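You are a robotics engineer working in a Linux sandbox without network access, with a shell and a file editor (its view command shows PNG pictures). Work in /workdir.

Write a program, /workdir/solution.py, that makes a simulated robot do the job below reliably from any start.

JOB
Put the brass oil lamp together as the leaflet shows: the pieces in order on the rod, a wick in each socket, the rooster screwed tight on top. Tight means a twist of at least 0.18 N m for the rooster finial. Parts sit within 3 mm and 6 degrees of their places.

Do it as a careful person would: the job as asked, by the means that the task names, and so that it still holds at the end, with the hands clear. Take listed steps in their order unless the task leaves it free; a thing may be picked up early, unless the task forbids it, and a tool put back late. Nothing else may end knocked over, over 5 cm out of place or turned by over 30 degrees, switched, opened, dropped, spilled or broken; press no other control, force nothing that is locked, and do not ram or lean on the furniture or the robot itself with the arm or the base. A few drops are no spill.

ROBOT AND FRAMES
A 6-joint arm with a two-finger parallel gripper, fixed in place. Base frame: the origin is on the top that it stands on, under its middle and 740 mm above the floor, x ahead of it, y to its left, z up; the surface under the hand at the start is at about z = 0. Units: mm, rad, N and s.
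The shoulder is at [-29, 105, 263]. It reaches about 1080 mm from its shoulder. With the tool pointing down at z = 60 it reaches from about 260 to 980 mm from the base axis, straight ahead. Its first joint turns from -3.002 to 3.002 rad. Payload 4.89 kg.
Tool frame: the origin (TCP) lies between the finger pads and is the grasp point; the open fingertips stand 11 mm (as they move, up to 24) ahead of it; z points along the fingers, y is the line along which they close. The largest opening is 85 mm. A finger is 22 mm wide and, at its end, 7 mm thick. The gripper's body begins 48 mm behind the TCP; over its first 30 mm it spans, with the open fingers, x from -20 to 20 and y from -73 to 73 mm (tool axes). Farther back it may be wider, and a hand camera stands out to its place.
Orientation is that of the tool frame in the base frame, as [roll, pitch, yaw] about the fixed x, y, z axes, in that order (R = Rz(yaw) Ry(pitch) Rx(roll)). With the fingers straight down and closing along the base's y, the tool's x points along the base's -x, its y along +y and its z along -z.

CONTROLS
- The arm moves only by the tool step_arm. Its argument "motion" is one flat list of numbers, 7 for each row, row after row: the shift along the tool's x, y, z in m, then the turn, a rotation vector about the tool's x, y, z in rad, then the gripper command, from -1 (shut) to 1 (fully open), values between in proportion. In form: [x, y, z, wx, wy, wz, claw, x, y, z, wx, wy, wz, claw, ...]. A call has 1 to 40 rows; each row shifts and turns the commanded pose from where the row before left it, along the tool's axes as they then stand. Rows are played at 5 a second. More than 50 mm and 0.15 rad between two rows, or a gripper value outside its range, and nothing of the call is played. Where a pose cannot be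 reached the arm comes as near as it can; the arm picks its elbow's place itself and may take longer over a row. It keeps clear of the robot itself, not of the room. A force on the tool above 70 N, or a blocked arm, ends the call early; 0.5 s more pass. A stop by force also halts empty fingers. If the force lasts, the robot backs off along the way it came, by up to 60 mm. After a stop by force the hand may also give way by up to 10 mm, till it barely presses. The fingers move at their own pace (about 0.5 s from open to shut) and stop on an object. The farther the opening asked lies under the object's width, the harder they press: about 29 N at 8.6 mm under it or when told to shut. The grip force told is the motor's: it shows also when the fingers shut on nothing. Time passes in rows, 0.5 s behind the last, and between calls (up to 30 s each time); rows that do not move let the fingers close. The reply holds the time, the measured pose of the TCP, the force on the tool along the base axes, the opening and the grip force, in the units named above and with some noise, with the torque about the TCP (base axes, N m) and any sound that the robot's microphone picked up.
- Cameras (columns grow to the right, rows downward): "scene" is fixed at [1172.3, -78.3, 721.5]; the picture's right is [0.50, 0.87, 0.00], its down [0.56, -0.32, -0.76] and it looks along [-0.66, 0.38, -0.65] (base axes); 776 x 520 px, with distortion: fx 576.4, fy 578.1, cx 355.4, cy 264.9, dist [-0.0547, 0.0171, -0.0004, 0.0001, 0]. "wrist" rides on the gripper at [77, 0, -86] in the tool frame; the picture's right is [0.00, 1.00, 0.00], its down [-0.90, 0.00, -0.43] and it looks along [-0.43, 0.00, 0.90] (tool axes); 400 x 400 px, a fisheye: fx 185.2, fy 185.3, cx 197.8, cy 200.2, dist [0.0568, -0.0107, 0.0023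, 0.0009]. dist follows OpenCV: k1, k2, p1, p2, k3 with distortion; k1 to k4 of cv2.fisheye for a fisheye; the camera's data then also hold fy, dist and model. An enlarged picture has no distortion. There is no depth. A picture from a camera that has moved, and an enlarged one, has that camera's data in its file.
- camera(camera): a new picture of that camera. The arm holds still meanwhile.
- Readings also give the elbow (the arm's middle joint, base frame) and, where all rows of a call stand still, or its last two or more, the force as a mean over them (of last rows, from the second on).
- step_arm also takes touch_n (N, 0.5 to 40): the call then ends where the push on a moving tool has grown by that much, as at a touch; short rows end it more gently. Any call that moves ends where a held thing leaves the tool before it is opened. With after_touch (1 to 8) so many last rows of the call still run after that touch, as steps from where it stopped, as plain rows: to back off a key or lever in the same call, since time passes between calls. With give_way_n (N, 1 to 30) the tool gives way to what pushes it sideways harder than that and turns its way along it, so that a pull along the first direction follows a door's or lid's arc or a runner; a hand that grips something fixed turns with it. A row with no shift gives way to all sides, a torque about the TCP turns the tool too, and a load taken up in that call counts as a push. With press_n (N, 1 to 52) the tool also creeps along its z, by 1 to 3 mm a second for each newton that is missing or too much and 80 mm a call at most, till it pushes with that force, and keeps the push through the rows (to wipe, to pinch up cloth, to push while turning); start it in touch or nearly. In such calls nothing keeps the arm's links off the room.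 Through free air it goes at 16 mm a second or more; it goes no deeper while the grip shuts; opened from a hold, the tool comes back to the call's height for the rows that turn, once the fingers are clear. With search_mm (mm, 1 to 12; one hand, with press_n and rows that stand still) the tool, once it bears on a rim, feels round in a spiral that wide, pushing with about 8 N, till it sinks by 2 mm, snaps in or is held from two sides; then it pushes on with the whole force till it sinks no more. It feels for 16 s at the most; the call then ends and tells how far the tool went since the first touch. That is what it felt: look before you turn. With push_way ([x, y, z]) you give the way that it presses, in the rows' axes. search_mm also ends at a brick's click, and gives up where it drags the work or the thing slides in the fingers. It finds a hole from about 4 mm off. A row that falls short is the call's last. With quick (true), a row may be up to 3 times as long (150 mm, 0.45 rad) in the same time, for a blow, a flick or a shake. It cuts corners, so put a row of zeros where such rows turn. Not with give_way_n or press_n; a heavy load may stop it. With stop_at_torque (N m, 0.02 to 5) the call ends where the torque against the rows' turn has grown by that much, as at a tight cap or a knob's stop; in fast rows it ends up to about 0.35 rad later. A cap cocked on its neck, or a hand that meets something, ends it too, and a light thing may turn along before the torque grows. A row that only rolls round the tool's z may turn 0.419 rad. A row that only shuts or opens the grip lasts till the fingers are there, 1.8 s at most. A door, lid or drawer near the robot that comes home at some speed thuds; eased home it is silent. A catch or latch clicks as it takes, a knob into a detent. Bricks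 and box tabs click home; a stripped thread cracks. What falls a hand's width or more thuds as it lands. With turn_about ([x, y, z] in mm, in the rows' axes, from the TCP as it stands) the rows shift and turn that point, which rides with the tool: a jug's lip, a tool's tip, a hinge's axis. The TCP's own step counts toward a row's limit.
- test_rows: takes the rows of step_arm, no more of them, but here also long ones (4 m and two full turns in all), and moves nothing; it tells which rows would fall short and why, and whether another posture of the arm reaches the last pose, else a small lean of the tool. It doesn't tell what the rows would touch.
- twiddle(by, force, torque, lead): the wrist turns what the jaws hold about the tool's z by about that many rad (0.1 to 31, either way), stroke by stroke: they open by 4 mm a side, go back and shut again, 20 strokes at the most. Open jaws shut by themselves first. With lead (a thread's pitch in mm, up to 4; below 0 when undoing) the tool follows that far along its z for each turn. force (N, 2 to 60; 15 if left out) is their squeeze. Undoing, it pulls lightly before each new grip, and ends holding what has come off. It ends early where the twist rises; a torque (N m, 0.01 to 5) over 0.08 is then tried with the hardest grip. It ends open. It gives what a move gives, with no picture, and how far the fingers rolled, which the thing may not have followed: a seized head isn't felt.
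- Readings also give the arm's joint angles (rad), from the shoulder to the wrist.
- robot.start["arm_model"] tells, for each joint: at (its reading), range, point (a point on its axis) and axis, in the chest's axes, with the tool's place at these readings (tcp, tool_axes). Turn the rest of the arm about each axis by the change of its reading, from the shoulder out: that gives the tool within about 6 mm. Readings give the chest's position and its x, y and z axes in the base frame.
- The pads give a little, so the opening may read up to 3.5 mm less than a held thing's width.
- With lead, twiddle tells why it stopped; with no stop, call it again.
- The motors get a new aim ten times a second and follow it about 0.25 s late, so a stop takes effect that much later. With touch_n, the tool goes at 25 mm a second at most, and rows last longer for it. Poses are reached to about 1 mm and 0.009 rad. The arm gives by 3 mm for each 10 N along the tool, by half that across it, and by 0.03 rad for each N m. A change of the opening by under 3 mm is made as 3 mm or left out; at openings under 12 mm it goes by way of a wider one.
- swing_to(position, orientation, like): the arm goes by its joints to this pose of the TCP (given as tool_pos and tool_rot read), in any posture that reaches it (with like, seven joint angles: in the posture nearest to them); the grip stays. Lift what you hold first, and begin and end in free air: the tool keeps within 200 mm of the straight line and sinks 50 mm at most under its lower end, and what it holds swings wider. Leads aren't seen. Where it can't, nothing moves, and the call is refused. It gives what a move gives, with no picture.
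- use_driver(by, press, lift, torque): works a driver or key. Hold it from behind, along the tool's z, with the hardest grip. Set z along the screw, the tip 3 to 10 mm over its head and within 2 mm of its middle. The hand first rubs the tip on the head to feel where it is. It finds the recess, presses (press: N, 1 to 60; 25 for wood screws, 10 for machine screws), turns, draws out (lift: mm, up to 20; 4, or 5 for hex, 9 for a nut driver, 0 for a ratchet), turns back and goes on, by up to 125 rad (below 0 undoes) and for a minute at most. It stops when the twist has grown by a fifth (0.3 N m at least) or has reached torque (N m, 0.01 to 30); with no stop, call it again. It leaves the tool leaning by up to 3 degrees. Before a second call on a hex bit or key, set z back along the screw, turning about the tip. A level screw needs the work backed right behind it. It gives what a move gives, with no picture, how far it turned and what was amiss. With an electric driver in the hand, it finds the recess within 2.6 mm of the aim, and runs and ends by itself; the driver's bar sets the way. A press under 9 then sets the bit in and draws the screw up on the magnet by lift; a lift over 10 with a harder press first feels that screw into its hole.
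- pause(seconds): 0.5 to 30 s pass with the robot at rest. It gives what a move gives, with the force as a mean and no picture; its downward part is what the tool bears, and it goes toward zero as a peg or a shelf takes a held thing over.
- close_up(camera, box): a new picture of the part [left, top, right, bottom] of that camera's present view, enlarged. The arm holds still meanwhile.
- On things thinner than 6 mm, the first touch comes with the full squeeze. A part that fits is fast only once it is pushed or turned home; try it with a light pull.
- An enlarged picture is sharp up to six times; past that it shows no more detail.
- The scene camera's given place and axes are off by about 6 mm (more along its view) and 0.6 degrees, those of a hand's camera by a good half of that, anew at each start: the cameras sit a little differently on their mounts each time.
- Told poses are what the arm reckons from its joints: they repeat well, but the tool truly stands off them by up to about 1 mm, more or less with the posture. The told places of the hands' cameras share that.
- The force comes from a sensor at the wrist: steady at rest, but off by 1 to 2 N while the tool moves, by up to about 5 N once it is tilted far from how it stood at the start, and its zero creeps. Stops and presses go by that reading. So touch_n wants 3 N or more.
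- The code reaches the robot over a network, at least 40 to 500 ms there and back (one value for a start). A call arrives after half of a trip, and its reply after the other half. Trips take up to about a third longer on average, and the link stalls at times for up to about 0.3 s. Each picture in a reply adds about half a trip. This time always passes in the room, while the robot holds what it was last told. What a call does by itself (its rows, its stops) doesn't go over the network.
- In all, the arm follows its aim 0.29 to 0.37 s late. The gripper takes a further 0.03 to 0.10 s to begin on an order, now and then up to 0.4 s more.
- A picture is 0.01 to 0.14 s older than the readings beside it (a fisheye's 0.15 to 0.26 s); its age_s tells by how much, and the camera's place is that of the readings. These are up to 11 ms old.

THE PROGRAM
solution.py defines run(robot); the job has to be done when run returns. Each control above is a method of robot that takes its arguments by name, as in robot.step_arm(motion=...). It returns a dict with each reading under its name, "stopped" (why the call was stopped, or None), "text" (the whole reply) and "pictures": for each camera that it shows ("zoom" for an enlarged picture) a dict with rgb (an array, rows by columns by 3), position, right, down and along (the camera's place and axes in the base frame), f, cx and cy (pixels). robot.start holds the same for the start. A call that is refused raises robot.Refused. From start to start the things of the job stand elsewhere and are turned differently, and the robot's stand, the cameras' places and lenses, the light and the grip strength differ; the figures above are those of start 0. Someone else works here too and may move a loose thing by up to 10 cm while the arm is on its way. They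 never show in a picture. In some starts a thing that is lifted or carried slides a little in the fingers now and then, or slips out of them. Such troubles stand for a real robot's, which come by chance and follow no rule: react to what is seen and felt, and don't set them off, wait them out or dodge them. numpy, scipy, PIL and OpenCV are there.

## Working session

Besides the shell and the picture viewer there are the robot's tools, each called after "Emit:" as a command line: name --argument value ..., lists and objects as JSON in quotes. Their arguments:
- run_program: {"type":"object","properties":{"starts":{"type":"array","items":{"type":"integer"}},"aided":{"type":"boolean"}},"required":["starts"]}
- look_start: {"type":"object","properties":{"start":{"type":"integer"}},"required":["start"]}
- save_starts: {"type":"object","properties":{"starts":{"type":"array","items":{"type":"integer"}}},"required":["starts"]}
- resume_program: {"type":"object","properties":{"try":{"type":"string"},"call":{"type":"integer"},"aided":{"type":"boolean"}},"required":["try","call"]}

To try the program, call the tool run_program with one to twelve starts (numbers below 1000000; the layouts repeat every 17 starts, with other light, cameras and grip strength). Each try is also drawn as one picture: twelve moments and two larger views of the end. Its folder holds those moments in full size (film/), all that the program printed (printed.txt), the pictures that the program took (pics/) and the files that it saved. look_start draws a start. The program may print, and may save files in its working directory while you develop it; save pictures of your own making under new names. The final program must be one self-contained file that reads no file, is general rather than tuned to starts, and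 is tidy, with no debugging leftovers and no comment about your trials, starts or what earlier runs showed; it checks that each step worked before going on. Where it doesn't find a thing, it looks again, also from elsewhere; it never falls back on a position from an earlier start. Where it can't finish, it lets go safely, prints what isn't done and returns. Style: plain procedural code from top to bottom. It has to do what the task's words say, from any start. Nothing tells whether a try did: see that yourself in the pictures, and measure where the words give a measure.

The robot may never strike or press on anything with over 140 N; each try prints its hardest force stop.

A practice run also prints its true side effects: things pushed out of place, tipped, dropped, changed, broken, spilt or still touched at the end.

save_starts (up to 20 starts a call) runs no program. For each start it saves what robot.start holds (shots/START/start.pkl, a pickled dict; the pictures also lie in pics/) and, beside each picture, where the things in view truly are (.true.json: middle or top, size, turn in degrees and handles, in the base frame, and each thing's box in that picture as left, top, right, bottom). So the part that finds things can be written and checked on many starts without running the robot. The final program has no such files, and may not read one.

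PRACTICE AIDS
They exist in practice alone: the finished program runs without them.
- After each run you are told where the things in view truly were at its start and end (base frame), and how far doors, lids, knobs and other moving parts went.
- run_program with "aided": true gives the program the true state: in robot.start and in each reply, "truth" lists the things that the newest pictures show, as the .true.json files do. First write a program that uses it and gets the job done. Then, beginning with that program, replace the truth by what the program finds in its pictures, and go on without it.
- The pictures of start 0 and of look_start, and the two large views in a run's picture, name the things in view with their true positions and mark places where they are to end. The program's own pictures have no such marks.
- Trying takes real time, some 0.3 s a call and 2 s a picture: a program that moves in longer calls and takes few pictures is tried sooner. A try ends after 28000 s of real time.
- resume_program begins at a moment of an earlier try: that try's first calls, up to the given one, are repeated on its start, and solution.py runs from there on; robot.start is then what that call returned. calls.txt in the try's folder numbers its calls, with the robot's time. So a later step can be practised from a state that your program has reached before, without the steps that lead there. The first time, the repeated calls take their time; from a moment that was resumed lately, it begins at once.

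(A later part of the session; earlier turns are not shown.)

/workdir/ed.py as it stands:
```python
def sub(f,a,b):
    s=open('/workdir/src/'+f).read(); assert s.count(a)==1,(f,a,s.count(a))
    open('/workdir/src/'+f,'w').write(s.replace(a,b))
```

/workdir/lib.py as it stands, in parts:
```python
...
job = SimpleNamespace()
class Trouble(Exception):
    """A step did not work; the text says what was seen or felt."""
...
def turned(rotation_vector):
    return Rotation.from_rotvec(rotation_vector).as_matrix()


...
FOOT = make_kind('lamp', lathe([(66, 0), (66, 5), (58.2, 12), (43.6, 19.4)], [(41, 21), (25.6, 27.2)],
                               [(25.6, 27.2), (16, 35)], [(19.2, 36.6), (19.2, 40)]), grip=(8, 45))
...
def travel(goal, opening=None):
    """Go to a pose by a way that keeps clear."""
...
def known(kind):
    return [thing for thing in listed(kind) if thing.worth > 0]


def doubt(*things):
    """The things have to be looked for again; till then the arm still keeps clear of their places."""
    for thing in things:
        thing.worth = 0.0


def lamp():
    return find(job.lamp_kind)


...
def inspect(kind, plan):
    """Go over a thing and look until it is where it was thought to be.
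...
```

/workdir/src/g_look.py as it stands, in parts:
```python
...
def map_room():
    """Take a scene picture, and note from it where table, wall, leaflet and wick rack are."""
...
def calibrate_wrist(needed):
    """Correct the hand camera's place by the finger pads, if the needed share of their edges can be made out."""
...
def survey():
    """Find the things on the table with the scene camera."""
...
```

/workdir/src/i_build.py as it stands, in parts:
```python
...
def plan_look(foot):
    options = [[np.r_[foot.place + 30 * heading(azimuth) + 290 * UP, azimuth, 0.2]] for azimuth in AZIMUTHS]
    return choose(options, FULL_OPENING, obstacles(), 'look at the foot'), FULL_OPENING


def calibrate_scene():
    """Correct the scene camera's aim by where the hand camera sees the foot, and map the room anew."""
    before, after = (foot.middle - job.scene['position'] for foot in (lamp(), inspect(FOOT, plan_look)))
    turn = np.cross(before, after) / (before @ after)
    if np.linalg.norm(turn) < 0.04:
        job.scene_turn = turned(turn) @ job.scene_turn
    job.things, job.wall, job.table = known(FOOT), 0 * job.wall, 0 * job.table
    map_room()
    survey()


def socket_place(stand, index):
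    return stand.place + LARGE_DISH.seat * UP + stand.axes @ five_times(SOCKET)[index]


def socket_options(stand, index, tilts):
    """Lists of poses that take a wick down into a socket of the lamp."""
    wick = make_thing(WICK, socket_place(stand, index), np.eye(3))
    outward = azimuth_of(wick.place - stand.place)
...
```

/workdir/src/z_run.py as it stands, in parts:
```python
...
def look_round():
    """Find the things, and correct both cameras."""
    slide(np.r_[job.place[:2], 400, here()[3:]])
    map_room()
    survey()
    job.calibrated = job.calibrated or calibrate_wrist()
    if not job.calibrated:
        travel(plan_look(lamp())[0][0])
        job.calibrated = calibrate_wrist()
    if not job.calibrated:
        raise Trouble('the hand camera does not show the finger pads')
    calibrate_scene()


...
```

```bash
cd /workdir && cat src/a_head.py src/b_geom.py src/f_move.py
```

```text
"""Assemble the brass oil lamp: pieces on the rod, wicks in the sockets, rooster screwed on top.

Lengths are in mm and angles in rad.  A pose of the hand is [x, y, z, azimuth, tilt]: the fingers
close along a level line, the hand camera lies toward the azimuth, and a positive tilt leans the
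hand that way.  A shape is a list of convex point sets in the frame of its thing.
"""
from types import SimpleNamespace

import cv2
import numpy as np
from scipy.spatial.transform import Rotation

UP = np.array([0.0, 0.0, 1.0])
FIFTH = 2 * np.pi / 5

# The arm and its stand.
BASE_AXIS = np.array([60.0, 0.0])
SHOULDER_HEIGHT, UPPER_ARM, FOREARM, SIDE_OFFSET, WRIST_LINK, HAND_LENGTH = 263, 425, 392, 134, 100, 242
JOINT_LOW = np.array([-2.9, -1.55, 0.16, -1.0, 0.35, -2.98])
JOINT_HIGH = np.array([2.1, 1.85, 2.78, 4.2, 2.79, 2.98])
STAND = [(x, y, 55, 105) for x in (-95, 10, 115) for y in (-185, -115, -45, 25, 95)]
STAND += [(60, 0, 80, 330), (-85, -175, 45, 1500)]
FULL_OPENING = 85.0
SHUT = 0.0
TOUCH = 5.0                                  # N of push that end a careful move
HOVER = 12.0                                 # gap between a held piece and the rod's tip while looking
RISES = (120, 70, 35, 16, 0)                 # heights over a grip by which the hand comes down
BACK_OFF = 45.0                              # way that the opened fingers draw back along their length
LEAN, LOW_TILT = 0.73, -1.01                 # tilts of the hand that takes a lying thing and that stands it up
BENT_ELBOW = 0.8                             # bend that leaves the arm some reach to spare
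FETCH_TILTS = 0.04 * np.arange(-19, 19)
FOOT_SHIFT = 40.0                            # how far the foot is slid aside where it is in the way
FORK, WIDE = 15.0, 72.0                      # openings that turn the rooster loosely, and that turn round it
TIGHT, FIRM = 0.3, 0.23                      # N m of twist that are aimed at, and that do if it rises no more
AZIMUTHS = np.arange(36) * 2 * np.pi / 36
DISH_YAWS = np.arange(6) * FIFTH / 6

# The map of the wall and the leaflet: half its width, and its cells.
MAP_SPAN, MAP_CELL = 1400, 10
LEAFLET_HEIGHT, LEAFLET_LEAN = 270.0, 0.43
TABLE_HUES = np.array([-0.28, -0.145])       # of the green table in white light

job = SimpleNamespace()


class Trouble(Exception):
    """A step did not work; the text says what was seen or felt."""


class Dropped(Trouble):
    """What the fingers held has left them."""


MISHAPS = (Trouble, ValueError, IndexError, cv2.error)       # the last three: a picture that shows nothing to work on


# ---------------------------------------------------------------- geometry

def wrap(angle, period=2 * np.pi):
    return (angle + period / 2) % period - period / 2


def heading(azimuth):
    return np.stack([np.cos(azimuth), np.sin(azimuth), 0.0 * azimuth], -1)


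def azimuth_of(vector):
    return np.arctan2(vector[..., 1], vector[..., 0])


def turned(rotation_vector):
    return Rotation.from_rotvec(rotation_vector).as_matrix()


def tool_axes(pose):
    """The tool's axes, as columns, for one pose or many."""
    level, tilt = heading(pose[..., 3]), pose[..., 4:5]
    x = level * np.cos(tilt) - UP * np.sin(tilt)
    z = -level * np.sin(tilt) - UP * np.cos(tilt)
    return np.stack([x, np.cross(z, x), z], -1)


def shifted(pose, shift):
    return np.r_[pose[:3] + shift, pose[3:]]


def fingertip_reach(opening):
    """How far the fingertips stand ahead of the TCP."""
    return np.sqrt(57.0 ** 2 - (opening / 2 - 6.4) ** 2) - 33.0


def pad_corner(opening, side=1):
    """The middle between the pads' front corners on the camera's side (1) or the other (-1)."""
    return np.array([10.5 * side, 0.0, fingertip_reach(opening) - 0.5])


def pose_with(tool_point, place, azimuth, tilt):
    """The pose that brings a point of the tool frame to a place."""
    pose = np.r_[place, azimuth, tilt]
    return shifted(pose, -tool_axes(pose) @ tool_point)


def solve_arm(poses):
    """Joint angles for the poses, and each link's ends, radius and number of covering balls."""
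    axes = tool_axes(poses)
    x, z = axes[:, :, 0], axes[:, :, 2]
    wrist = poses[:, :3] - HAND_LENGTH * z
    out = wrist[:, :2] - BASE_AXIS
    q1 = azimuth_of(out) - np.arcsin(np.minimum(SIDE_OFFSET / np.linalg.norm(out, axis=1), 1))
    ahead = heading(q1)
    side = np.cross(UP, ahead)
    link = np.cross(z, side)
    link /= np.linalg.norm(link, axis=1)[:, None]
    base = np.r_[BASE_AXIS, SHOULDER_HEIGHT]
    knuckle = wrist - WRIST_LINK * link
    far, high = ((knuckle - base) * ahead).sum(1), knuckle[:, 2] - SHOULDER_HEIGHT
    bend = (far ** 2 + high ** 2 - UPPER_ARM ** 2 - FOREARM ** 2) / (2 * UPPER_ARM * FOREARM)
    q3 = np.arccos(np.clip(bend, -1, 1))
    q2 = np.arctan2(far, high) - np.arctan2(FOREARM * np.sin(q3), UPPER_ARM + FOREARM * np.cos(q3))
    q4 = q2 + q3 + np.arctan2(link[:, 2], (link * ahead).sum(1))
    q5 = np.arccos((z * side).sum(1))
    q6 = np.arctan2(-(x * np.cross(z, link)).sum(1), -(x * link).sum(1))
    elbow = base + UPPER_ARM * (ahead * np.sin(q2)[:, None] + UP * np.cos(q2)[:, None])
    links = [(elbow + 8 * side, knuckle - (SIDE_OFFSET - 8) * side, 68, 11), (knuckle - 150 * side, knuckle, 44, 6),
             (knuckle - 20 * link, wrist, 44, 5), (wrist - 20 * z, wrist + 95 * z, 46, 4),
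             ((base + elbow) / 2 + SIDE_OFFSET * side, elbow + SIDE_OFFSET * side, 80, 5)]
    return np.stack([q1, q2, q3, q4, q5, q6], 1), links


def hand_balls(opening):
    """Balls [x, y, z, radius] in the tool frame that cover the hand; the first 16 are the fingers."""
    half, tip = opening / 2, fingertip_reach(opening)
    balls = [(x, s * (half + 7), tip - back, 7.5) for s in (-1, 1) for x in (-5, 5) for back in (6, 16, 27, 38)]
    for share in np.linspace(0, 1, 4):
        y = (half + 17) * (1 - share) + (44 + half / 3) * share
        balls += [(0, s * y, (tip - 48) * (1 - share) - 78 * share, 19) for s in (-1, 1)]
    balls += [(0, y, -70, 25) for y in (-20, 20)] + [(0, 0, -118, 45)]
    balls += [(-40, y, z, 18) for y in (-8, 8) for z in (-96, -112)] + [(81, 0, -97, 21), (54, 0, -115, 14)]
    return np.array(balls, float)


def robot_balls(poses, opening, load):
    """Middles and radii of balls that cover hand, load and arm, and the joint angles."""
    joints, links = solve_arm(poses)
    hand = np.vstack([hand_balls(opening), load])
    middles = [poses[:, None, :3] + np.einsum('nij,mj->nmi', tool_axes(poses), hand[:, :3])]
    radii = [hand[:, 3]]
    for first, last, radius, count in links:
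        share = np.linspace(0, 1, count)[None, :, None]
        middles.append(first[:, None] * (1 - share) + last[:, None] * share)
        radii.append(np.full(count, radius))
    return np.hstack(middles), np.concatenate(radii), joints


# ---------------------------------------------------------------- planning

def obstacles(ignore=None):
    """Upright cylinders [x, y, radius, top] round all that stands in the hand's way."""
    return STAND + job.rack + [cylinder for thing in job.things if thing is not ignore for cylinder in thing.cylinders]


def load_balls():
    """Balls in the tool frame that cover what the hand holds."""
    if job.held is None:
        return np.empty((0, 4))
    points = np.vstack(job.held.parts)
    points = points[np.unique(np.round(points / 18), axis=0, return_index=True)[1]]
    return np.column_stack([points, np.full(len(points), 4.0)])


def gaps(poses, opening, cylinders):
    """For each pose, the gaps of the robot's balls to things, wall and table; very negative out of reach."""
    middles, radii, joints = robot_balls(poses, opening, load_balls())
    to_things = np.full(middles.shape[:2], 500.0)
    for x, y, radius, top in cylinders:
        across, over = np.hypot(middles[..., 0] - x, middles[..., 1] - y) - radius, middles[..., 2] - top
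        gap = np.where((across > 0) & (over > 0), np.hypot(across, over), np.maximum(across, over))
        to_things = np.minimum(to_things, gap)
    to_table = (middles[..., 2] - radii)[:, 16:len(hand_balls(opening))] + 8
    reached = ((joints > JOINT_LOW) & (joints < JOINT_HIGH)).all(1)
    return np.where(reached[:, None], np.hstack([to_things - radii, wall_gap(middles) - radii, to_table]), -500.0)


def wall_gap(points):
    """How far points keep from the wall, and from the leaflet that leans toward it."""
    cell = np.clip((points[..., :2] + MAP_SPAN) / MAP_CELL, 0, len(job.wall_gap) - 1).astype(int)
    out, height = points @ job.wall_normal, points[..., 2]
    to_face = (out - job.leaflet_front) * np.cos(LEAFLET_LEAN) + height * np.sin(LEAFLET_LEAN)
    beside, over = job.wall_gap[cell[..., 0], cell[..., 1]], np.maximum(to_face, height - LEAFLET_HEIGHT)
    both = (beside > 0) & (over > 0) & (out < job.leaflet_front)
    return np.minimum(np.where(both, np.hypot(beside, over), np.maximum(beside, over)), out - job.wall_front) - 15


def merits(options, opening, cylinders):
    """For each list of poses, the room that it leaves, less a little for an awkward turn or a strong tilt."""
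    options = np.array(options)
    if job.held:
        drawn_back = options[:, [-1, -1]]
        drawn_back[..., :3] += np.outer([0, 60], UP) - BACK_OFF * tool_axes(drawn_back)[..., 2]
        options = np.hstack([options, drawn_back])
    room = gaps(options.reshape(-1, 5), opening, cylinders).min(1).reshape(options.shape[:2]).min(1)
    awkward = np.abs(wrap(options[:, 0, 3] - azimuth_of(BASE_AXIS - options[:, 0, :2])))
    awkward += 15 * (np.abs(options[:, 0, 4]) - np.abs(options[:, 0, 4]).min())
    merit = np.minimum(room, 20) + np.clip(room - 20, 0, 40) / 10 + 12 - awkward
    for pose in job.failed_grips:
        offsets = options[:, -1] - pose
        merit[(np.linalg.norm(offsets[:, :3], axis=1) < 25) & (np.abs(wrap(offsets[:, 3])) < 0.6) & (merit > 0)] /= 3
    return np.where(room > 0, merit, room)


def choose(options, opening, cylinders, purpose):
    """The best of several lists of poses."""
    merit = merits(options, opening, cylinders)
    if merit.max() < -4:
        raise Trouble(f'the hand has no room to {purpose}')
    return np.array(options[merit.argmax()])


def to_polar(pose):
    """Distance and bearing from the first joint's axis, height, the wrist's turn and the tilt."""
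    out = pose[:2] - BASE_AXIS
    bearing, first_joint = azimuth_of(out), solve_arm(pose[None])[0][0, 0]
    turn = wrap(pose[3] - first_joint - np.pi) + wrap(first_joint - bearing)
    return np.array([np.linalg.norm(out), bearing, pose[2], turn, pose[4]])


def sweep(corners):
    """Closely spaced poses along a way given by polar corners."""
    points = [corners[0][None]]
    for a, b in zip(corners, corners[1:]):
        step = b - a
        length = np.linalg.norm([step[0], max(a[0], b[0]) * step[1], step[2]])
        count = int(np.ceil(max(length / 36, np.hypot(step[1] + step[3], step[4]) / 0.12) - 1e-6))
        points.append(np.linspace(a, b, 2 * count + 1)[1:])
    far, bearing, height, turn, tilt = np.vstack(points).T
    return np.column_stack([BASE_AXIS + far[:, None] * heading(bearing)[:, :2], height, bearing + np.pi + turn, tilt])


def ways_between(first, last):
    """Lists of polar corners: up, across and down, straight or by a detour, the shortest first."""
    chance = np.random.default_rng(0)
    ways = []
    for height in (100, 150, 210, 290, 350, 420):
        leave, arrive = first.copy(), last.copy()
        leave[2], arrive[2] = max(first[2], height), max(last[2], height)
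        ways.append([first, leave, arrive, last])
        for detour in range(36):
            shares = np.sort(chance.choice([0, 0, 0.5, 1, 1], (1 + detour % 2, 5)), 0)
            vias = leave + (arrive - leave) * shares
            if detour > 8:
                vias[:, 0] = chance.choice([300, 380, 460, 560, 680, 800])
                vias[:, 1] += chance.normal(0, 0.15)
            ways.append([first, leave, *vias, arrive, last])
    return sorted(ways, key=lambda way: np.linalg.norm(np.diff(way, axis=0) * [1, 500, 1.3, 150, 150], axis=1).sum())


def with_side_steps(ways):
    """The ways with a level step before they rise and after they sink, for where there is no room overhead."""
    chance = np.random.default_rng(0)
    for first, leave, *vias, arrive, last in 3 * ways:
        out, back = chance.normal(0, [40, 0.15, 0, 0.5, 0.15], (2, 5)) * chance.choice([0, 1, 1], (2, 1))
        yield [first, first + out, leave + out, *vias, arrive + back, last + back, last]


def find_way(start, goal, opening):
    """Poses along a short, low way that keeps clear of everything, or None."""
    cylinders = obstacles()
    start_gap, goal_gap = gaps(np.array([start, goal]), opening, cylinders)
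    plain = ways_between(to_polar(start), to_polar(goal))
    for margin, side_steps in ((28, False), (14, False), (20, True), (6, False), (8, True)):
        for corners in with_side_steps(plain) if side_steps else plain:
            way = sweep(corners)
            from_start = np.linalg.norm(way[:, :2] - start[:2], axis=1, keepdims=True)
            to_goal = np.linalg.norm(way[:, :2] - goal[:2], axis=1, keepdims=True)
            wanted = np.minimum(margin, np.minimum(start_gap + 0.1 * from_start, goal_gap + 0.1 * to_goal) - 3)
            if all((gaps(way[k::4], opening, cylinders) >= wanted[k::4]).all() for k in range(min(4, len(way)))):
                return way[2::2] if len(way) > 1 else way
    return None


# ---------------------------------------------------------------- moving

def note(reply):
    job.reply = reply
    job.place = np.array(reply['tool_pos'], float)
    job.axes = Rotation.from_euler('xyz', reply['tool_rot']).as_matrix()
    job.width = reply['gripper_width']
    job.force = np.array(reply.get('mean force', reply['contact_force']), float)


def pose_of(place, axes):
    azimuth = azimuth_of(axes[:, 1]) + np.pi / 2
    return np.r_[place, azimuth, np.arctan2(-axes[:, 2] @ heading(azimuth), -axes[2, 2])]


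def here():
    """The pose that the hand is in."""
    return pose_of(job.place, job.axes)


def aimed():
    """The pose that the hand was last told to go to; the next row counts from it."""
    return pose_of(job.aim_place, job.aim_axes)


def send(poses, stops):
    """Make one call with a row for each pose, and keep track of the aim.  Tells whether it ran to its end."""
    place, axes, rows = job.aim_place, job.aim_axes, []
    for pose in poses:
        turn = Rotation.from_matrix(axes.T @ tool_axes(pose)).as_rotvec()
        rows += [*(axes.T @ (pose[:3] - place) / 1000), *turn, 2 * job.opening / FULL_OPENING - 1]
        place, axes = pose[:3], tool_axes(pose)
    note(job.robot.step_arm(motion=[float(value) for value in rows], **stops))
    if "row's line" in (job.reply['stopped'] or ''):
        way = place - job.aim_place
        place, axes = place + way * ((job.place - place) @ way) / max(way @ way, 1.0), job.axes
    elif job.reply['stopped']:
        place, axes = job.place, job.axes
    astray = np.linalg.norm(job.place - place) > 12 or Rotation.from_matrix(job.axes.T @ axes).magnitude() > 0.06
    job.aim_place, job.aim_axes = (job.place, job.axes) if astray else (place, axes)
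    return not (job.reply['stopped'] or astray)


def play(poses, opening=None, rest=2, **stops):
    """Run the hand through the poses and rest for some rows.  Tells whether it got to the last pose."""
    job.opening = job.opening if opening is None else opening
    poses = np.vstack([poses, np.tile(poses[-1], (rest, 1))])
    for first in range(0, len(poses), 40):
        arrived = send(poses[first:first + 40], stops)
        if job.held and job.width < job.least_width:
            name, job.held = job.held.kind.name, None
            job.may_lie.add(name)
            raise Dropped(f'the {name} has slipped out of the fingers')
        if not arrived:
            return False
    return True


def grip(opening):
    """Move the fingers while the arm holds still."""
    job.opening = min(opening, FULL_OPENING)
    note(job.robot.step_arm(motion=2 * ([0.0] * 6 + [float(2 * job.opening / FULL_OPENING - 1)])))


def slide(goal, opening=None, step=36.0, **stops):
    """Go straight to a pose."""
    way = goal - aimed()
    way[3] = wrap(way[3])
    count = int(max(np.linalg.norm(way[:3]) / step, np.linalg.norm(way[3:]) / 0.12)) + 1
    return play(np.linspace(aimed(), aimed() + way, count + 1)[1:], opening, **stops)


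def move_by(shift, **how):
    return slide(shifted(aimed(), shift), **how)


def travel(goal, opening=None):
    """Go to a pose by a way that keeps clear."""
    width = max(job.width, job.opening if opening is None else opening)
    way = find_way(here(), goal, width)
    if way is None:
        raise Trouble('there is no free way for the arm')
    if not play(way, opening):
        raise Trouble(f"the arm did not get where it was sent ({job.reply['stopped']})")
    if np.linalg.norm(job.place - job.aim_place) > 3:
        job.aim_place = job.place


def settle(goal, point, way_in, opening=None, **stops):
    """Come to a pose from a shift away, in stages that take out the arm's error at a point of the tool."""
    bias = np.zeros(5)
    for share in (1.0, 0.45, 0.15, 0.0):
        stage = shifted(goal, share * way_in)
        if not slide(stage + bias, opening, **stops):
            return None
        bias[4] += stage[4] - here()[4]
        bias[:3] += stage[:3] + tool_axes(stage) @ point - job.place - job.axes @ point
    return bias
```

```bash
cd /workdir && cat src/c_shapes.py src/d_cam.py src/e_fit.py src/j_screw.py
```

```text
# ---------------------------------------------------------------- the lamp's parts

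def ring(radius, height, count=48):
    return radius * heading(np.arange(count) * 2 * np.pi / count) + height * UP


def lathe(*profiles):
    """One convex part for each list of (radius, height)."""
    return [np.vstack([ring(*point) for point in profile]) for profile in profiles]


def five_times(points):
    return [points @ turned(k * FIFTH * UP).T for k in range(5)]


def make_kind(name, solid, lines=(), period=0.0, grip=None, tilts=(0.66, 0.75), leans=(), lying_grip=None):
    """A kind of thing: its shape, the lines on its top, and the turn after which it looks the same (0 if round).

    grip is the width that the fingers take when it stands, and the height of the pads' low corners.
    tilts are those of the hand then; a strong tilt lets the rod pass beside the hand.
    leans are the angles of its axis from the upright at which it can lie.
    lying_grip is the width that they take then, and the corners' place along its axis and under it.
    """
    points = np.vstack(solid)
    rests = [turned([-lean, 0, 0]) @ turned(flip * UP) for lean in (0, *leans)
             for flip in ([0, np.pi] if lean and period else [0])]
    return SimpleNamespace(name=name, solid=solid, lines=list(lines), period=period, rests=rests, grip=grip,
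                           tilts=tilts, lying_grip=lying_grip, points=points, height=points[:, 2].max(), seat=0.0)


def bead(name, profiles, **handling):
    top = profiles[-1][-1]
    return make_kind(name, lathe(*profiles), [ring(*top), ring(BORE, top[1])], **handling)


def dish(name, bowl, spout, height, sockets=()):
    spout = np.array(spout, float)
    solid = lathe(bowl, [(13, 3), (13, height - 1), (12, height)]) + five_times(np.vstack([spout, spout * [1, -1, 1]]))
    return make_kind(name, solid, [ring(12.1, height), ring(BORE, height), *sockets], FIFTH,
                     grip=(26, 6.7), leans=(0.2, 0.45))


def rooster_solid():
    """A round nut under flat plates: leg, body, neck, head, beak and tail."""
    plates = [[(-4, 16), (-4, 25), (2.5, 25), (3.6, 16)],
              [(-4, 24.7), (-13.2, 28.7), (-18, 37.9), (-1.2, 42.4),
               (5.9, 43.5), (14.5, 37.4), (10.6, 29.3), (2.5, 25)],
              [(-18, 37.9), (-18.1, 51.5), (-7.7, 47.8), (-1.2, 42.4)],
              [(-18.1, 51.5), (-20.7, 62.8), (-15.7, 65.9), (-11.1, 63.6), (-7.7, 47.8)],
              [(-18.1, 52.5), (-25.5, 55.8), (-20, 58.6)],
              [(5.9, 43.5), (9.2, 54.5), (16.2, 60.2), (23.8, 58.7), (27.4, 51.6), (21.2, 34.7), (14.5, 37.4)]]
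    body = [np.array([(x, y, z) for x, z in plate for y in (-4.9, 4.9)]) for plate in plates]
    return lathe([(12.1, 0), (13, 1.7), (13, 12.4), (7.3, 16.8)]) + body


def pad_lines(opening):
    """The edges of the finger pads that the hand camera sees, in the tool frame."""
    half, tip, lines = opening / 2, fingertip_reach(opening), []
    for side in (-1, 1):
        face = [(12.05, side * (half + y), tip - z) for y, z in ((1.57, 4.3), (6.6, 4.3), (6.6, 38.4), (1.57, 38.4))]
        edge = [(x, side * half, tip - z) for x, z in ((9.76, 1.06), (-9.76, 1.06), (-9.76, 35))]
        lines += [np.array(face), np.array(edge[:2]), np.array(edge[1:])]
    return lines


BORE, ROD_RADIUS, ROD_TOP = 4.5, 4.0, 239.0
SOCKET, SOCKET_TOP = np.array([42.7, 0.0, 3.0]), 13.0
FOOT = make_kind('lamp', lathe([(66, 0), (66, 5), (58.2, 12), (43.6, 19.4)], [(41, 21), (25.6, 27.2)],
                               [(25.6, 27.2), (16, 35)], [(19.2, 36.6), (19.2, 40)]), grip=(8, 45))
TALL_BALUSTER = bead('tall baluster', [[(17, 0), (17, 3.6), (13, 7.2)], [(13, 8.7), (21, 19.7), (11.6, 36)],
                                       [(11.6, 36), (11.5, 48)]],
                     grip=(23, 37.2), leans=(1.37, 1.9), lying_grip=(42, 23, 12))
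COLLAR = bead('flat collar', [[(19.6, 0), (23, 2.2), (23, 10.8), (19.3, 13)]],
              grip=(46, 2.4), leans=(1.57,), lying_grip=(46, 17, 14))
BALL = bead('ball bead', [[(11.2, 0), (16.1, 6), (17.1, 13), (16.1, 20), (11, 26)]],
            grip=(34, 3.7), leans=(1.57,), lying_grip=(34, 19, 13))
WAISTED_BALUSTER = bead('waisted baluster', [[(16, 0), (16, 3.7), (9.6, 8.5)], [(9.6, 8.5), (9.6, 23)],
                                             [(9.6, 23), (16, 28.3), (16, 32)]],
                        grip=(32, 2.4), leans=(1.57,), lying_grip=(32, 31, 10))
CONE = bead('cone bead', [[(18, 0), (18.1, 7.9), (9.5, 20)]],
            grip=(36, 2.4), tilts=(0.0, 0.15), leans=(2.19, 1.57, 3.14), lying_grip=(36, 14, 13))
LARGE_DISH = dish('large dish', [(50, 0), (64.7, 16.7), (63, 17.4)],
                  [(75.4, 0.9, 16.7), (73.7, 5.1, 16.8), (63.3, 15.2, 16.8), (49.8, 3.6, 0)], 27,
                  five_times(ring(8.6, SOCKET_TOP, 24) + SOCKET * [1, 1, 0]))
SMALL_DISH = dish('small dish', [(30.2, 0), (41.3, 11.9), (39.8, 12.4)],
                  [(48, 0.6, 11.9), (47, 3.3, 12), (40.6, 9.8, 12), (30, 2.3, 0)], 23)
WICK = make_kind('wick', lathe([(4.9, 0), (6, 1.4), (6, 21.1), (3.5, 24.1)]), [ring(3.5, 24.1)],
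                 grip=(12, 12.6), tilts=(0.35, 0.5, 0.66), leans=(1.57,), lying_grip=(12, 18, 4))
WICK_TIP = np.vstack([ring(1.0, WICK.height + rise, 6) for rise in (2.5, 4.5, 6.5, 8.5)])
ROOSTER = make_kind('rooster', rooster_solid(), period=2 * np.pi,
                    grip=(10, 24), tilts=(0.0,), leans=(1.73,), lying_grip=(26, 19.5, 7.7))
PIECES = [TALL_BALUSTER, COLLAR, LARGE_DISH, BALL, WAISTED_BALUSTER, SMALL_DISH, CONE]
KINDS = [*PIECES, WICK, ROOSTER]
for under, upon in zip([FOOT, *PIECES], [*PIECES, ROOSTER]):
    upon.seat = under.seat + under.height


def placed(parts, place, axes):
    return [place + part @ axes.T for part in parts]


def lamp_with(pieces):
    """The kind of the lamp with these pieces on its rod; the wicks count with the large dish."""
    solid = [part + piece.seat * UP for piece in [FOOT, *pieces] for part in piece.solid]
    if LARGE_DISH not in pieces:
        return make_kind('lamp', solid)
    return make_kind('lamp', solid + five_times(WICK.points + SOCKET + LARGE_DISH.seat * UP), period=FIFTH)


def make_thing(kind, place, axes, worth=1.0):
    """A thing where it was seen, how surely, and upright cylinders [x, y, radius, top] that cover it."""
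    parts = placed(kind.solid, place, axes)
    cylinders = [(*place[:2], ROD_RADIUS + 1, ROD_TOP + 1)] if kind.name == 'lamp' else []
    for part in parts:
        middle, radius = cv2.minEnclosingCircle(part[:, :2].astype(np.float32))
        cylinders.append((*middle, radius, part[:, 2].max() + (11 if kind is WICK else 0)))
    return SimpleNamespace(kind=kind, place=place, axes=axes, parts=parts, cylinders=cylinders,
                           middle=np.vstack(parts).mean(0), worth=worth)


# ---------------------------------------------------------------- cameras

def camera_axes(pic):
    return np.column_stack([pic['right'], pic['down'], pic['along']])


def project(pic, points):
    """Pixels of points of the base frame."""
    local = (points - pic['position']) @ camera_axes(pic)
    flat = local[..., :2] / np.maximum(local[..., 2:], 1.0)
    if 'dist' in pic:
        k, r = pic['dist'], np.linalg.norm(flat, axis=-1, keepdims=True) + 1e-9
        if pic['model'] == 'fisheye':
            t = np.arctan(r)
            flat = flat * t * (1 + k[0] * t ** 2 + k[1] * t ** 4 + k[2] * t ** 6 + k[3] * t ** 8) / r
        else:
            r = np.minimum(r, 1.2)
            flat = flat * (1 + k[0] * r ** 2 + k[1] * r ** 4)
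    return flat * [pic['f'], pic.get('fy', pic['f'])] + [pic['cx'], pic['cy']]


def on_plane(pic, pixels, height):
    """Where the rays through pixels of a scene picture or a close-up meet a level plane."""
    flat = (pixels - np.array([pic['cx'], pic['cy']])) / [pic['f'], pic.get('fy', pic['f'])]
    if 'dist' in pic:
        square = (flat ** 2).sum(-1, keepdims=True)
        flat = flat / (1 + pic['dist'][0] * square + pic['dist'][1] * square ** 2)
    ray = flat[..., :1] * pic['right'] + flat[..., 1:] * pic['down'] + pic['along']
    return pic['position'] + ray * (height - pic['position'][2]) / np.minimum(ray[..., 2:], -0.02)


def pixels_per_mm(pic, point):
    return pic['f'] / max((point - pic['position']) @ pic['along'], 40)


def in_picture(pic, pixels, border=0):
    size = np.array(pic['rgb'].shape[1::-1])
    return ((pixels >= border) & (pixels <= size - 1 - border)).all(-1)


def hues(rgb):
    """Red and blue against green, on a log scale: these do not change with the brightness."""
    level = np.log(np.maximum(rgb, 0) + 8)
    return level[..., 0] - level[..., 1], level[..., 2] - level[..., 1]


def disc(radius):
    return cv2.getStructuringElement(cv2.MORPH_ELLIPSE, (2 * int(radius) + 1,) * 2)


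def balanced(rgb, camera):
    """The picture without the colour cast that the table has shown in this camera so far."""
    red, blue = hues(cv2.blur(rgb, (7, 7)))
    green = (red < -0.13) & (blue < -0.03) & (blue > -0.35) & (red - blue > -0.33)
    if green.mean() > 0.03:
        job.table_hues[camera].append([np.median(red[green]), np.median(blue[green])])
    red_gain, blue_gain = np.exp(TABLE_HUES - np.median(job.table_hues[camera] or [TABLE_HUES], 0))
    return rgb * np.float32([red_gain, 1, blue_gain])


def prepared(pic, camera):
    """The picture, with its camera's corrected data and with masks.

    These tell what is brass, bare work table, pale wall or leaflet, and the wood of the wick rack.
    """
    rgb = balanced(pic['rgb'].astype(np.float32), camera)
    soft = cv2.GaussianBlur(rgb, (0, 0), 1.0)
    red, blue = hues(soft)
    brass = (blue < -0.38) & (blue + 1.2 * red < -0.05)
    lens = wrist_lens() if camera == 'wrist' else {key: job.scene_turn @ pic[key] for key in ('right', 'down', 'along')}
    return dict(pic, **lens, camera=camera, smooth=cv2.GaussianBlur(rgb, (0, 0), 0.6), brass=brass,
                bare=(red < -0.06) & (blue < (0.1 if camera == 'wrist' else -0.07)) & ~brass,
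                pale=(abs(red - 0.03) < 0.11) & (abs(blue + 0.03) < 0.14) & (soft.sum(2) > 180),
                wood=(red > 0.3) & (blue < -0.2) & ~brass)


def wrist_lens():
    """The hand camera's data where the hand is now."""
    axes = job.axes @ job.wrist_axes
    return dict(position=job.place + job.axes @ job.wrist_place, right=axes[:, 0], down=axes[:, 1], along=axes[:, 2])


def close_up(camera, points, spare=0.0):
    """An enlarged picture that takes in the points, with some mm to spare around them."""
    lens = dict(job.wrist, **wrist_lens()) if camera == 'wrist' else job.scene
    size = np.array(lens['rgb'].shape[1::-1])
    pixels = project(lens, points)
    low, high = pixels.min(0), pixels.max(0)
    rim = spare * lens['f'] / np.linalg.norm(points.mean(0) - lens['position'])
    half = size * np.clip((((high - low) / 2 + rim) / size).max(), 1 / 12, 0.25)
    middle = np.clip((low + high) / 2, half, size - half)
    box = [int(round(v)) for v in (*(middle - half), *(middle + half))]
    pic = job.robot.close_up(camera=camera, box=box)['pictures']['zoom']
    if camera == 'wrist':
        job.axes = Rotation.from_matrix(camera_axes(pic) @ job.told_axes.T).as_matrix()
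        job.place = pic['position'] - job.axes @ job.told_place
    job.view = prepared(pic, camera)
    return job.view


# ---------------------------------------------------------------- fitting shapes to pictures

def silhouette(pic, parts):
    mask = np.zeros(pic['rgb'].shape[:2], np.uint8)
    for part in parts:
        pixels = np.clip(project(pic, part), -4000, 4000)
        cv2.fillConvexPoly(mask, cv2.convexHull(np.round(pixels * 16).astype(np.int32)), 1, shift=4)
    return mask


def sample(image, pixels):
    """The image's values at a table of pixels."""
    return cv2.remap(image, pixels.astype(np.float32), None, cv2.INTER_LINEAR, borderMode=cv2.BORDER_REPLICATE)


def share_of(colour, points):
    """The share of the points at which the last close-up shows a colour."""
    return sample(job.view[colour].astype(np.uint8), project(job.view, points)[None]).mean()


def trace(pic, loop):
    """Evenly spaced points on a closed line, and its normals in the picture."""
    pixels = project(pic, loop)
    edges = np.roll(pixels, -1, 0) - pixels
    lengths = np.linalg.norm(edges, axis=1) + 1e-9
    ends = np.cumsum(lengths)
    spots = np.arange(ends[-1] % 3 / 2, ends[-1], max(3, ends[-1] / 400))
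    k = np.searchsorted(ends, spots)
    rest = ((ends[k] - spots) / lengths[k])[:, None]
    return loop[k] * rest + np.roll(loop, -1, 0)[k] * (1 - rest), edges[k, ::-1] * [1, -1] / lengths[k, None]


def outline(pic, parts):
    """Points on the outline of the parts as the picture sees them, and its outward normals."""
    hulls = [part[cv2.convexHull(project(pic, part).astype(np.float32), returnPoints=False)[:, 0]] for part in parts]
    points, normals = (np.vstack(column) for column in zip(*(trace(pic, hull) for hull in hulls)))
    free = sample(silhouette(pic, parts), (project(pic, points) + 1.6 * normals)[None])[0] == 0
    return points[free], normals[free]


def find_edges(image, pixels, normals, reach, brass):
    """How far along each normal the best edge lies, and how clear it is, from 0 to 1."""
    steps = np.arange(-reach - 2, reach + 2.1, 0.5)
    along = normals[:, ::-1] * [1, -1]
    lines = pixels[:, None] + steps[None, :, None] * normals[:, None]
    colours = sum(sample(image, lines + side * along[:, None]) for side in (-1, 0, 1)) / 3
    change = np.linalg.norm(colours[:, 5:-3] - colours[:, 3:-5], axis=2)
    contrast = change / (change + 0.06 * colours[:, 4:-4].sum(2) + 3)
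    score = contrast * np.exp(-0.4 * (steps[4:-4] / reach) ** 2)
    if brass:
        warmth = np.minimum(np.subtract(*hues(colours)), 0.55)
        score *= 0.2 + 0.8 * np.clip((warmth[:, :-8] - warmth[:, 8:]) / 0.27, 0, 1)
    peak = (change[:, 1:-1] >= change[:, 2:]) & (change[:, 1:-1] >= change[:, :-2])
    score = score[:, 1:-1] * peak
    rows, best = np.arange(len(pixels)), score.argmax(1)
    before, at, after = (change[rows, best + k] for k in range(3))
    between = 0.25 * (before - after) / np.minimum(before - 2 * at + after, -1e-6)
    return steps[5:-5][best] + np.clip(between, -0.25, 0.25), np.clip(score[rows, best] / 0.3, 0, 1)


def visible_edges(pic, kind, place, axes):
    """The edges of a thing that the picture can show: points, normals, and whether brass ends there."""
    edges = [(*outline(pic, placed(kind.solid, place, axes)), True)] if kind.solid else []
    eye = axes.T @ (pic['position'] - place)
    lines = [line for line in kind.lines if not kind.solid or eye[2] - line[0, 2] > 0.1 * np.linalg.norm(eye)]
    edges += [(*trace(pic, line), False) for line in placed(lines, place, axes)]
    inside = [in_picture(pic, project(pic, points), 3) for points, _, _ in edges]
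    return [(points[k], normals[k], brass) for (points, normals, brass), k in zip(edges, inside) if k.any()]


def freedom_of(shifts=(), turns=()):
    return np.array([np.r_[shift, 0, 0, 0] for shift in shifts] + [np.r_[0, 0, 0, turn] for turn in turns])


def fit(pic, kind, place, axes, freedom, slack=3.0):
    """Move a shape onto the edges in a picture, which lie up to slack mm off at first.

    Each row of freedom is a shift and a turn in the base frame by which the thing may well be off.
    Gives the place, the axes, and the share of the shape's edges that then lie on a clear edge.
    """
    image = pic['smooth']
    start_place, start_axes, amounts, share = place, axes, np.zeros(len(freedom)), 0.0
    for reach in np.round(np.geomspace(max(slack * pixels_per_mm(pic, place), 3), 1.6, 6)):
        slopes, offsets, weights = [], [], []
        for points, normals, brass in visible_edges(pic, kind, place, axes):
            pixels = project(pic, points)
            offset, weight = find_edges(image, pixels, normals, reach, brass)
            moves = freedom[:, None, :3] + np.cross(freedom[:, None, 3:], points - place)
            slopes.append(((project(pic, points + 0.01 * moves) - pixels) * normals).sum(2).T / 0.01)
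            offsets.append(offset)
            weights.append(weight)
        if not slopes:
            return place, axes, 0.0
        slope, offset, weight = np.vstack(slopes), np.concatenate(offsets), np.concatenate(weights)
        step = np.zeros(len(freedom))
        for scale in (reach, reach / 2, reach / 4, reach / 4):
            trust = 0.3 * weight / (1 + ((offset - slope @ step) / max(scale, 1)) ** 2) ** 2
            normal = slope.T @ (slope * trust[:, None]) + np.eye(len(freedom))
            step = np.linalg.solve(normal, slope.T @ (trust * offset) - amounts)
        amounts += step
        change = amounts @ freedom
        place, axes = start_place + change[:3], turned(change[3:]) @ start_axes
        share = np.mean((np.abs(offset - slope @ step) < 1.0) * np.clip(2 * weight - 0.2, 0, 1))
    return place, axes, share


def match(pic, evidence, kind, place, axes, span):
    """Slide a shape's silhouette by up to span over evidence that is 1 on brass and -1 off it.

    Gives how well it then agrees, in square mm and as a share of its size, and its place.
    """
    parts = placed(kind.solid, place, axes)
    points = np.vstack(parts)
    middle, pixels = points.mean(0), project(pic, points)
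    scale = pixels_per_mm(pic, middle)
    rim, pad = int(3 * scale) + 1, int(span * scale) + 1
    corner = np.floor(pixels.min(0)) - rim
    size = np.minimum(np.ceil(pixels.max(0) - corner) + rim, 1200).astype(int)
    canvas = dict(pic, cx=pic['cx'] - corner[0], cy=pic['cy'] - corner[1], rgb=np.empty((size[1], size[0], 0)))
    inside = silhouette(canvas, parts).astype(np.float32)
    template = 1.6 * inside - 0.6 * cv2.dilate(inside, disc(rim))
    shift = np.array([[1, 0, pad - corner[0]], [0, 1, pad - corner[1]]])
    window = cv2.warpAffine(evidence, shift, tuple(size + 2 * pad), flags=cv2.INTER_NEAREST)
    _, best, _, spot = cv2.minMaxLoc(cv2.matchTemplate(window, template, cv2.TM_CCORR))
    moved = on_plane(pic, project(pic, middle) + spot - pad, middle[2]) - middle
    return best / scale ** 2, best / np.abs(template).sum(), place + moved


# ---------------------------------------------------------------- the rooster

def azimuth_for(last_joint):
    """The azimuth in which the upright hand over the rod has its last joint at an angle."""
    return solve_arm(np.r_[lamp().place + ROD_TOP * UP, 0, 0][None])[0][0, 0] + np.pi - last_joint


def screw(pose, centre, angle, step=0.12, **stops):
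    """Turn the hand clockwise from a pose round the upright through a centre.  Gives the pose that it ends in."""
    turns = np.linspace(0, -angle, int(abs(angle) / step) + 2)[1:]
    poses = [np.r_[centre + turned(turn * UP) @ (pose[:3] - centre), pose[3] + turn, pose[4]] for turn in turns]
    return poses[-1] if play(poses, **stops) else here()


def locate_cone(pose):
    """Find the top of the stack from two sides while the rooster hovers over it in the pose."""
    places = []
    for side in (-1, 1):
        slide(shifted(pose, 32 * side * tool_axes(pose)[:, 1]), step=16)
        seen = seen_on_rod(CONE, 3.0 if places else 6.0)
        if seen:
            places.append(seen.place)
            set_lamp(np.mean(places, 0), lamp().axes)
    if not places:
        doubt(lamp())
    return bool(places)


def thread_catches():
    """Turn the rooster on the rod's end, and back if it jams.  Tells whether it then resists a light pull."""
    pose = shifted(aimed(), -2 * UP)
    centre = held_at(pose).place
    turned_to = screw(pose, centre, 4.2, stop_at_torque=0.2)
    if job.reply['stopped']:
        screw(turned_to, centre, -((pose[3] + 0.2 - turned_to[3]) % (2 * np.pi)))
    height = job.place[2]
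    move_by(10 * UP, step=1, touch_n=6)
    return job.place[2] < height + 2.5


def start_rooster():
    """Take the rooster from the table and start it on the rod's thread."""
    pick_up(ROOSTER, ROOSTER.tilts)
    for offset in (0, 2, -2):
        azimuth = azimuth_for(-2.7)
        travel(on_rod(ROD_TOP + HOVER + 30, azimuth))
        check_held()
        across, _, down = job.held.place - (ROOSTER.grip[1] + fingertip_reach(job.width)) * UP
        if abs(across) > 3 or down > 8 or abs(job.held.axes[0, 2]) > 0.06:
            raise Trouble('the rooster has shifted between the fingers')
        if not locate_cone(on_rod(ROD_TOP + HOVER + 10, azimuth)):
            continue
        goal = shifted(on_rod(ROD_TOP + 9, azimuth), offset * heading(azimuth))
        bias = settle(goal, job.held.place, 13 * UP, touch_n=TOUCH)
        if bias is not None and not slide(shifted(goal, -22 * UP) + bias, step=1, touch_n=4) and thread_catches():
            return release_rooster()
        move_by(30 * UP, step=8)
    raise Trouble('the rooster does not catch on the thread')


def release_rooster():
    """Open the fingers so wide that they can turn round the rooster, and note how it stands."""
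    forget(*listed(ROOSTER))
    job.things.append(make_thing(ROOSTER, seated(ROOSTER).place, turned(here()[3] * UP)))
    job.held = None
    grip(WIDE)


def fork_rooster():
    """Turn the open hand back round the rooster, take out the arm's error, and close the fingers loosely on it."""
    first = azimuth_for(-2.2)
    azimuth = first - (first - azimuth_of(known(ROOSTER)[0].axes[:, 0])) % np.pi
    pose = pose_with(pad_corner(FORK, 0), seated(ROOSTER).place + 30 * UP, azimuth, 0.0)
    travel(pose, WIDE)
    job.aim_place = job.aim_place + 0.7 * (job.place - job.aim_place)
    play([pose], FORK, rest=3)
    return pose


def run_rooster_down():
    """Turn the rooster by half turns till it meets the cone bead.  The loose fingers do not push the lamp about."""
    for _ in range(20):
        pose = fork_rooster()
        screw(pose, pose[:3], pose[3] - azimuth_for(1.3), 0.09, stop_at_torque=0.1)
        is_down = job.reply['stopped']
        release_rooster()
        if is_down:
            return
    raise Trouble('the rooster does not come down on the cone bead')


def tighten_rooster():
    """Press on the rooster, which keeps the foot from turning, and turn it by small steps till it is tight."""
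    free_force, free_twist = job.force, job.reply['wrist_torque'][2]
    for _ in range(8):
        pose = shifted(fork_rooster(), -4 * UP)
        grip(SHUT)
        if abs(job.width - ROOSTER.grip[0]) > 3:
            grip(WIDE)
            raise Trouble('the rooster is not found between the fingers')
        twists, tight = [0.0] * 6, False
        while not tight and solve_arm(pose[None])[0][0, 5] < 2.6:
            pose = shifted(pose, 0.1 * (job.force - free_force) * [1, 1, 0])
            pose = screw(pose, pose[:3], 0.07 if twists[-1] > 0.12 else 0.2, rest=3)
            twists.append(job.reply['wrist_torque'][2] - free_twist)
            tight = np.mean(twists[-2:]) > TIGHT or min(twists[-6:]) > FIRM
        release_rooster()
        if tight:
            return move_by(70 * UP)
    raise Trouble('the rooster does not come tight')
```

```bash
cd /workdir && cat ed.py && cat > e1.py <<'EOF'
from ed import sub
sub('z_run.py', """    job.calibrated = job.calibrated or calibrate_wrist()
    if not job.calibrated:
        travel(plan_look(lamp())[0][0])
        job.calibrated = calibrate_wrist()
""", """    job.calibrated = job.calibrated or calibrate_wrist(0.9)
    if not job.calibrated:
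        travel(plan_look(lamp())[0][0])
        job.calibrated = calibrate_wrist(0.8)
""")
sub('i_build.py', '''    """Correct the scene camera's aim by where the hand camera sees the foot, and map the room anew."""
    before, after = (foot.middle - job.scene['position'] for foot in (lamp(), inspect(FOOT, plan_look)))
    turn = np.cross(before, after) / (before @ after)
    if np.linalg.norm(turn) < 0.04:
        job.scene_turn = turned(turn) @ job.scene_turn
    job.things, job.wall, job.table = known(FOOT), 0 * job.wall, 0 * job.table
    map_room()
    survey()
''', '''    """Correct the scene camera's aim by where the hand camera sees the foot, and map the room anew.

    If the cameras differ by much, or still differ afterwards, the foot may have been moved between their looks.
    """
    for believable in (45, 150, 150):
        from_afar, from_near = lamp(), inspect(FOOT, plan_look)
        before, after = (foot.middle - job.scene['position'] for foot in (from_afar, from_near))
        if np.linalg.norm(after - before) < believable:
            job.scene_turn = turned(np.cross(before, after) / (before @ after)) @ job.scene_turn
        doubt(from_near)
        job.things, job.wall, job.table = [from_near], 0 * job.wall, 0 * job.table
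        map_room()
        survey()
        if np.linalg.norm(lamp().middle - from_near.middle) < 8:
            return
    raise Trouble('the two cameras do not agree on where the foot stands')
''')
EOF
python3 e1.py && cat exp/dev.py exp/r6.py
```

```text
def sub(f,a,b):
    s=open('/workdir/src/'+f).read(); assert s.count(a)==1,(f,a,s.count(a))
    open('/workdir/src/'+f,'w').write(s.replace(a,b))
import builtins, pickle, time, sys, traceback, os
np.set_printoptions(precision=2,suppress=True,linewidth=200)
def _who():
    f=sys._getframe(2); n=[]
    while f and len(n)<3:
        if f.f_code.co_name not in ('send','move_by','play','f','<genexpr>','<lambda>','_fit','slide'): n.append(f.f_code.co_name)
        f=f.f_back
    return '<'.join(n[:2])
class Rec:
    def __init__(s,robot): s.r=robot; s.start=robot.start; s.log=[('start',{},robot.start)]; s.Refused=robot.Refused; s.out=open('trace.txt','w')
    def say(s,*a): builtins.print(len(s.log)-1,*a,file=s.out,flush=True)
    def __getattr__(s,name):
        def f(**k):
            out=getattr(s.r,name)(**k); s.log.append((name,k,pickle.loads(pickle.dumps(out))))
            if 'tool_pos' in out:
                s.say(name,_who(),'t',out['time_s'],'n',len(k.get('motion',[]))//7,np.array(out['tool_pos']),'err',(np.array(out['tool_pos'])-(sys._getframe(1).f_locals['place'] if sys._getframe(1).f_code.co_name=='send' else job.aim_place)).round(1),'F',np.array(out.get('mean force',out['contact_force'])).round(1),'T',np.array(out['wrist_torque']),'w',out['gripper_width'],out['stopped'] or '',out.get('sound',''),[l for l in out['text'].split('\n') if 'sound' in l or 'hear' in l or 'leant' in l] or '')
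            return out
        return f
    def save(s): pickle.dump(s.log,open('log.pkl','wb'))
_fit0=fit
def fit(pic,kind,place,axes,freedom,slack=3.0):
    r=_fit0(pic,kind,place,axes,freedom,slack); w=_who()
    if 'recognise' not in w:
        job.robot.say('  fit',w,getattr(kind,'name','pads'),r[0],'d',r[0]-place,'turn',(Rotation.from_matrix(r[1]@axes.T).as_rotvec()*57.3).round(1),'share',round(r[2],2))
        im=np.ascontiguousarray(pic['rgb'][...,::-1]).copy()
        for P,N,b in visible_edges(pic,kind,r[0],r[1]):
            for u,v in project(pic,P).round().astype(int): im[v,u]=(255,0,255)
        cv2.imwrite(f'fit_{len(job.robot.log)-1:04d}_{slack:g}.jpg',im[::-1,::-1])
    return r
_rec0=recognise
def recognise(pic,ev,mask):
    r=_rec0(pic,ev,mask); job.robot.say('  rec',pic['camera'],*((r.kind.name,r.middle.round(1),round(r.worth,2)) if r else ('none',on_plane(pic,mask[:,0].mean(0),12).round()))); return r
def checkpoint(name):
    d={k:v for k,v in vars(job).items() if k!='robot'}
    pickle.dump((d,PIECES,WICK,ROOSTER,FOOT),open(f'ck_{len(job.robot.log)-1:04d}.pkl','wb')); job.robot.say('CHECKPOINT',name)
def restore(robot,path):
    d=pickle.load(open(path,'rb'))[0]; K={k.name:k for k in [*PIECES,WICK,ROOSTER,FOOT]}
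    kind=lambda k:K.get(k.name,k)
    def thing(t):
        n=make_thing(kind(t.kind),t.place,t.axes); n.worth=t.worth; return n
    vars(job).update(d); job.robot=robot; n=len(KINDS)-len(job.loose_kinds); K['lamp']=job.lamp_kind=lamp_with(PIECES[:n]) if n else FOOT
    job.things=[thing(t) for t in job.things]; job.held=job.held and thing(job.held)
    job.loose_kinds=[kind(k) for k in job.loose_kinds]
    if 'tool_pos' in robot.start:
        told=job.place; note(robot.start)
        if np.linalg.norm(told-job.place)>1.5: robot.say('RESUMED ELSEWHERE',job.place-told); job.aim_place=job.aim_place+job.place-told
_run,_attempt,_print,_share=run,attempt,print,share_of
def print(*a,**k):
    _print(len(job.robot.log)-1,*a,**k); job.robot.say('PRINT',*a)
def share_of(c,p):
    r=_share(c,p); job.robot.say('  share',_who(),c,round(float(r),2)); return r
def attempt(step,*a):
    checkpoint(step.__name__+' '+' '.join(str(getattr(x,'name',x)) for x in a)); return _attempt(step,*a)
def run(robot):
    robot=Rec(robot)
    try: _run(robot)
    finally: robot.save()
```

```bash
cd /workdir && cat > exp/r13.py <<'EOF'
_steps=steps_of_job
def steps_of_job(): return _steps()[:3]
EOF
./build.sh exp/dev.py exp/r6.py exp/r13.py && cat build.sh && python3 -c "import solution"
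```

```text
1947 solution.py
#!/bin/bash
cd /workdir; cat src/*.py "$@" > solution.py; python3 -m py_compile solution.py && wc -l solution.py
cat src/*.py > lib.py
```

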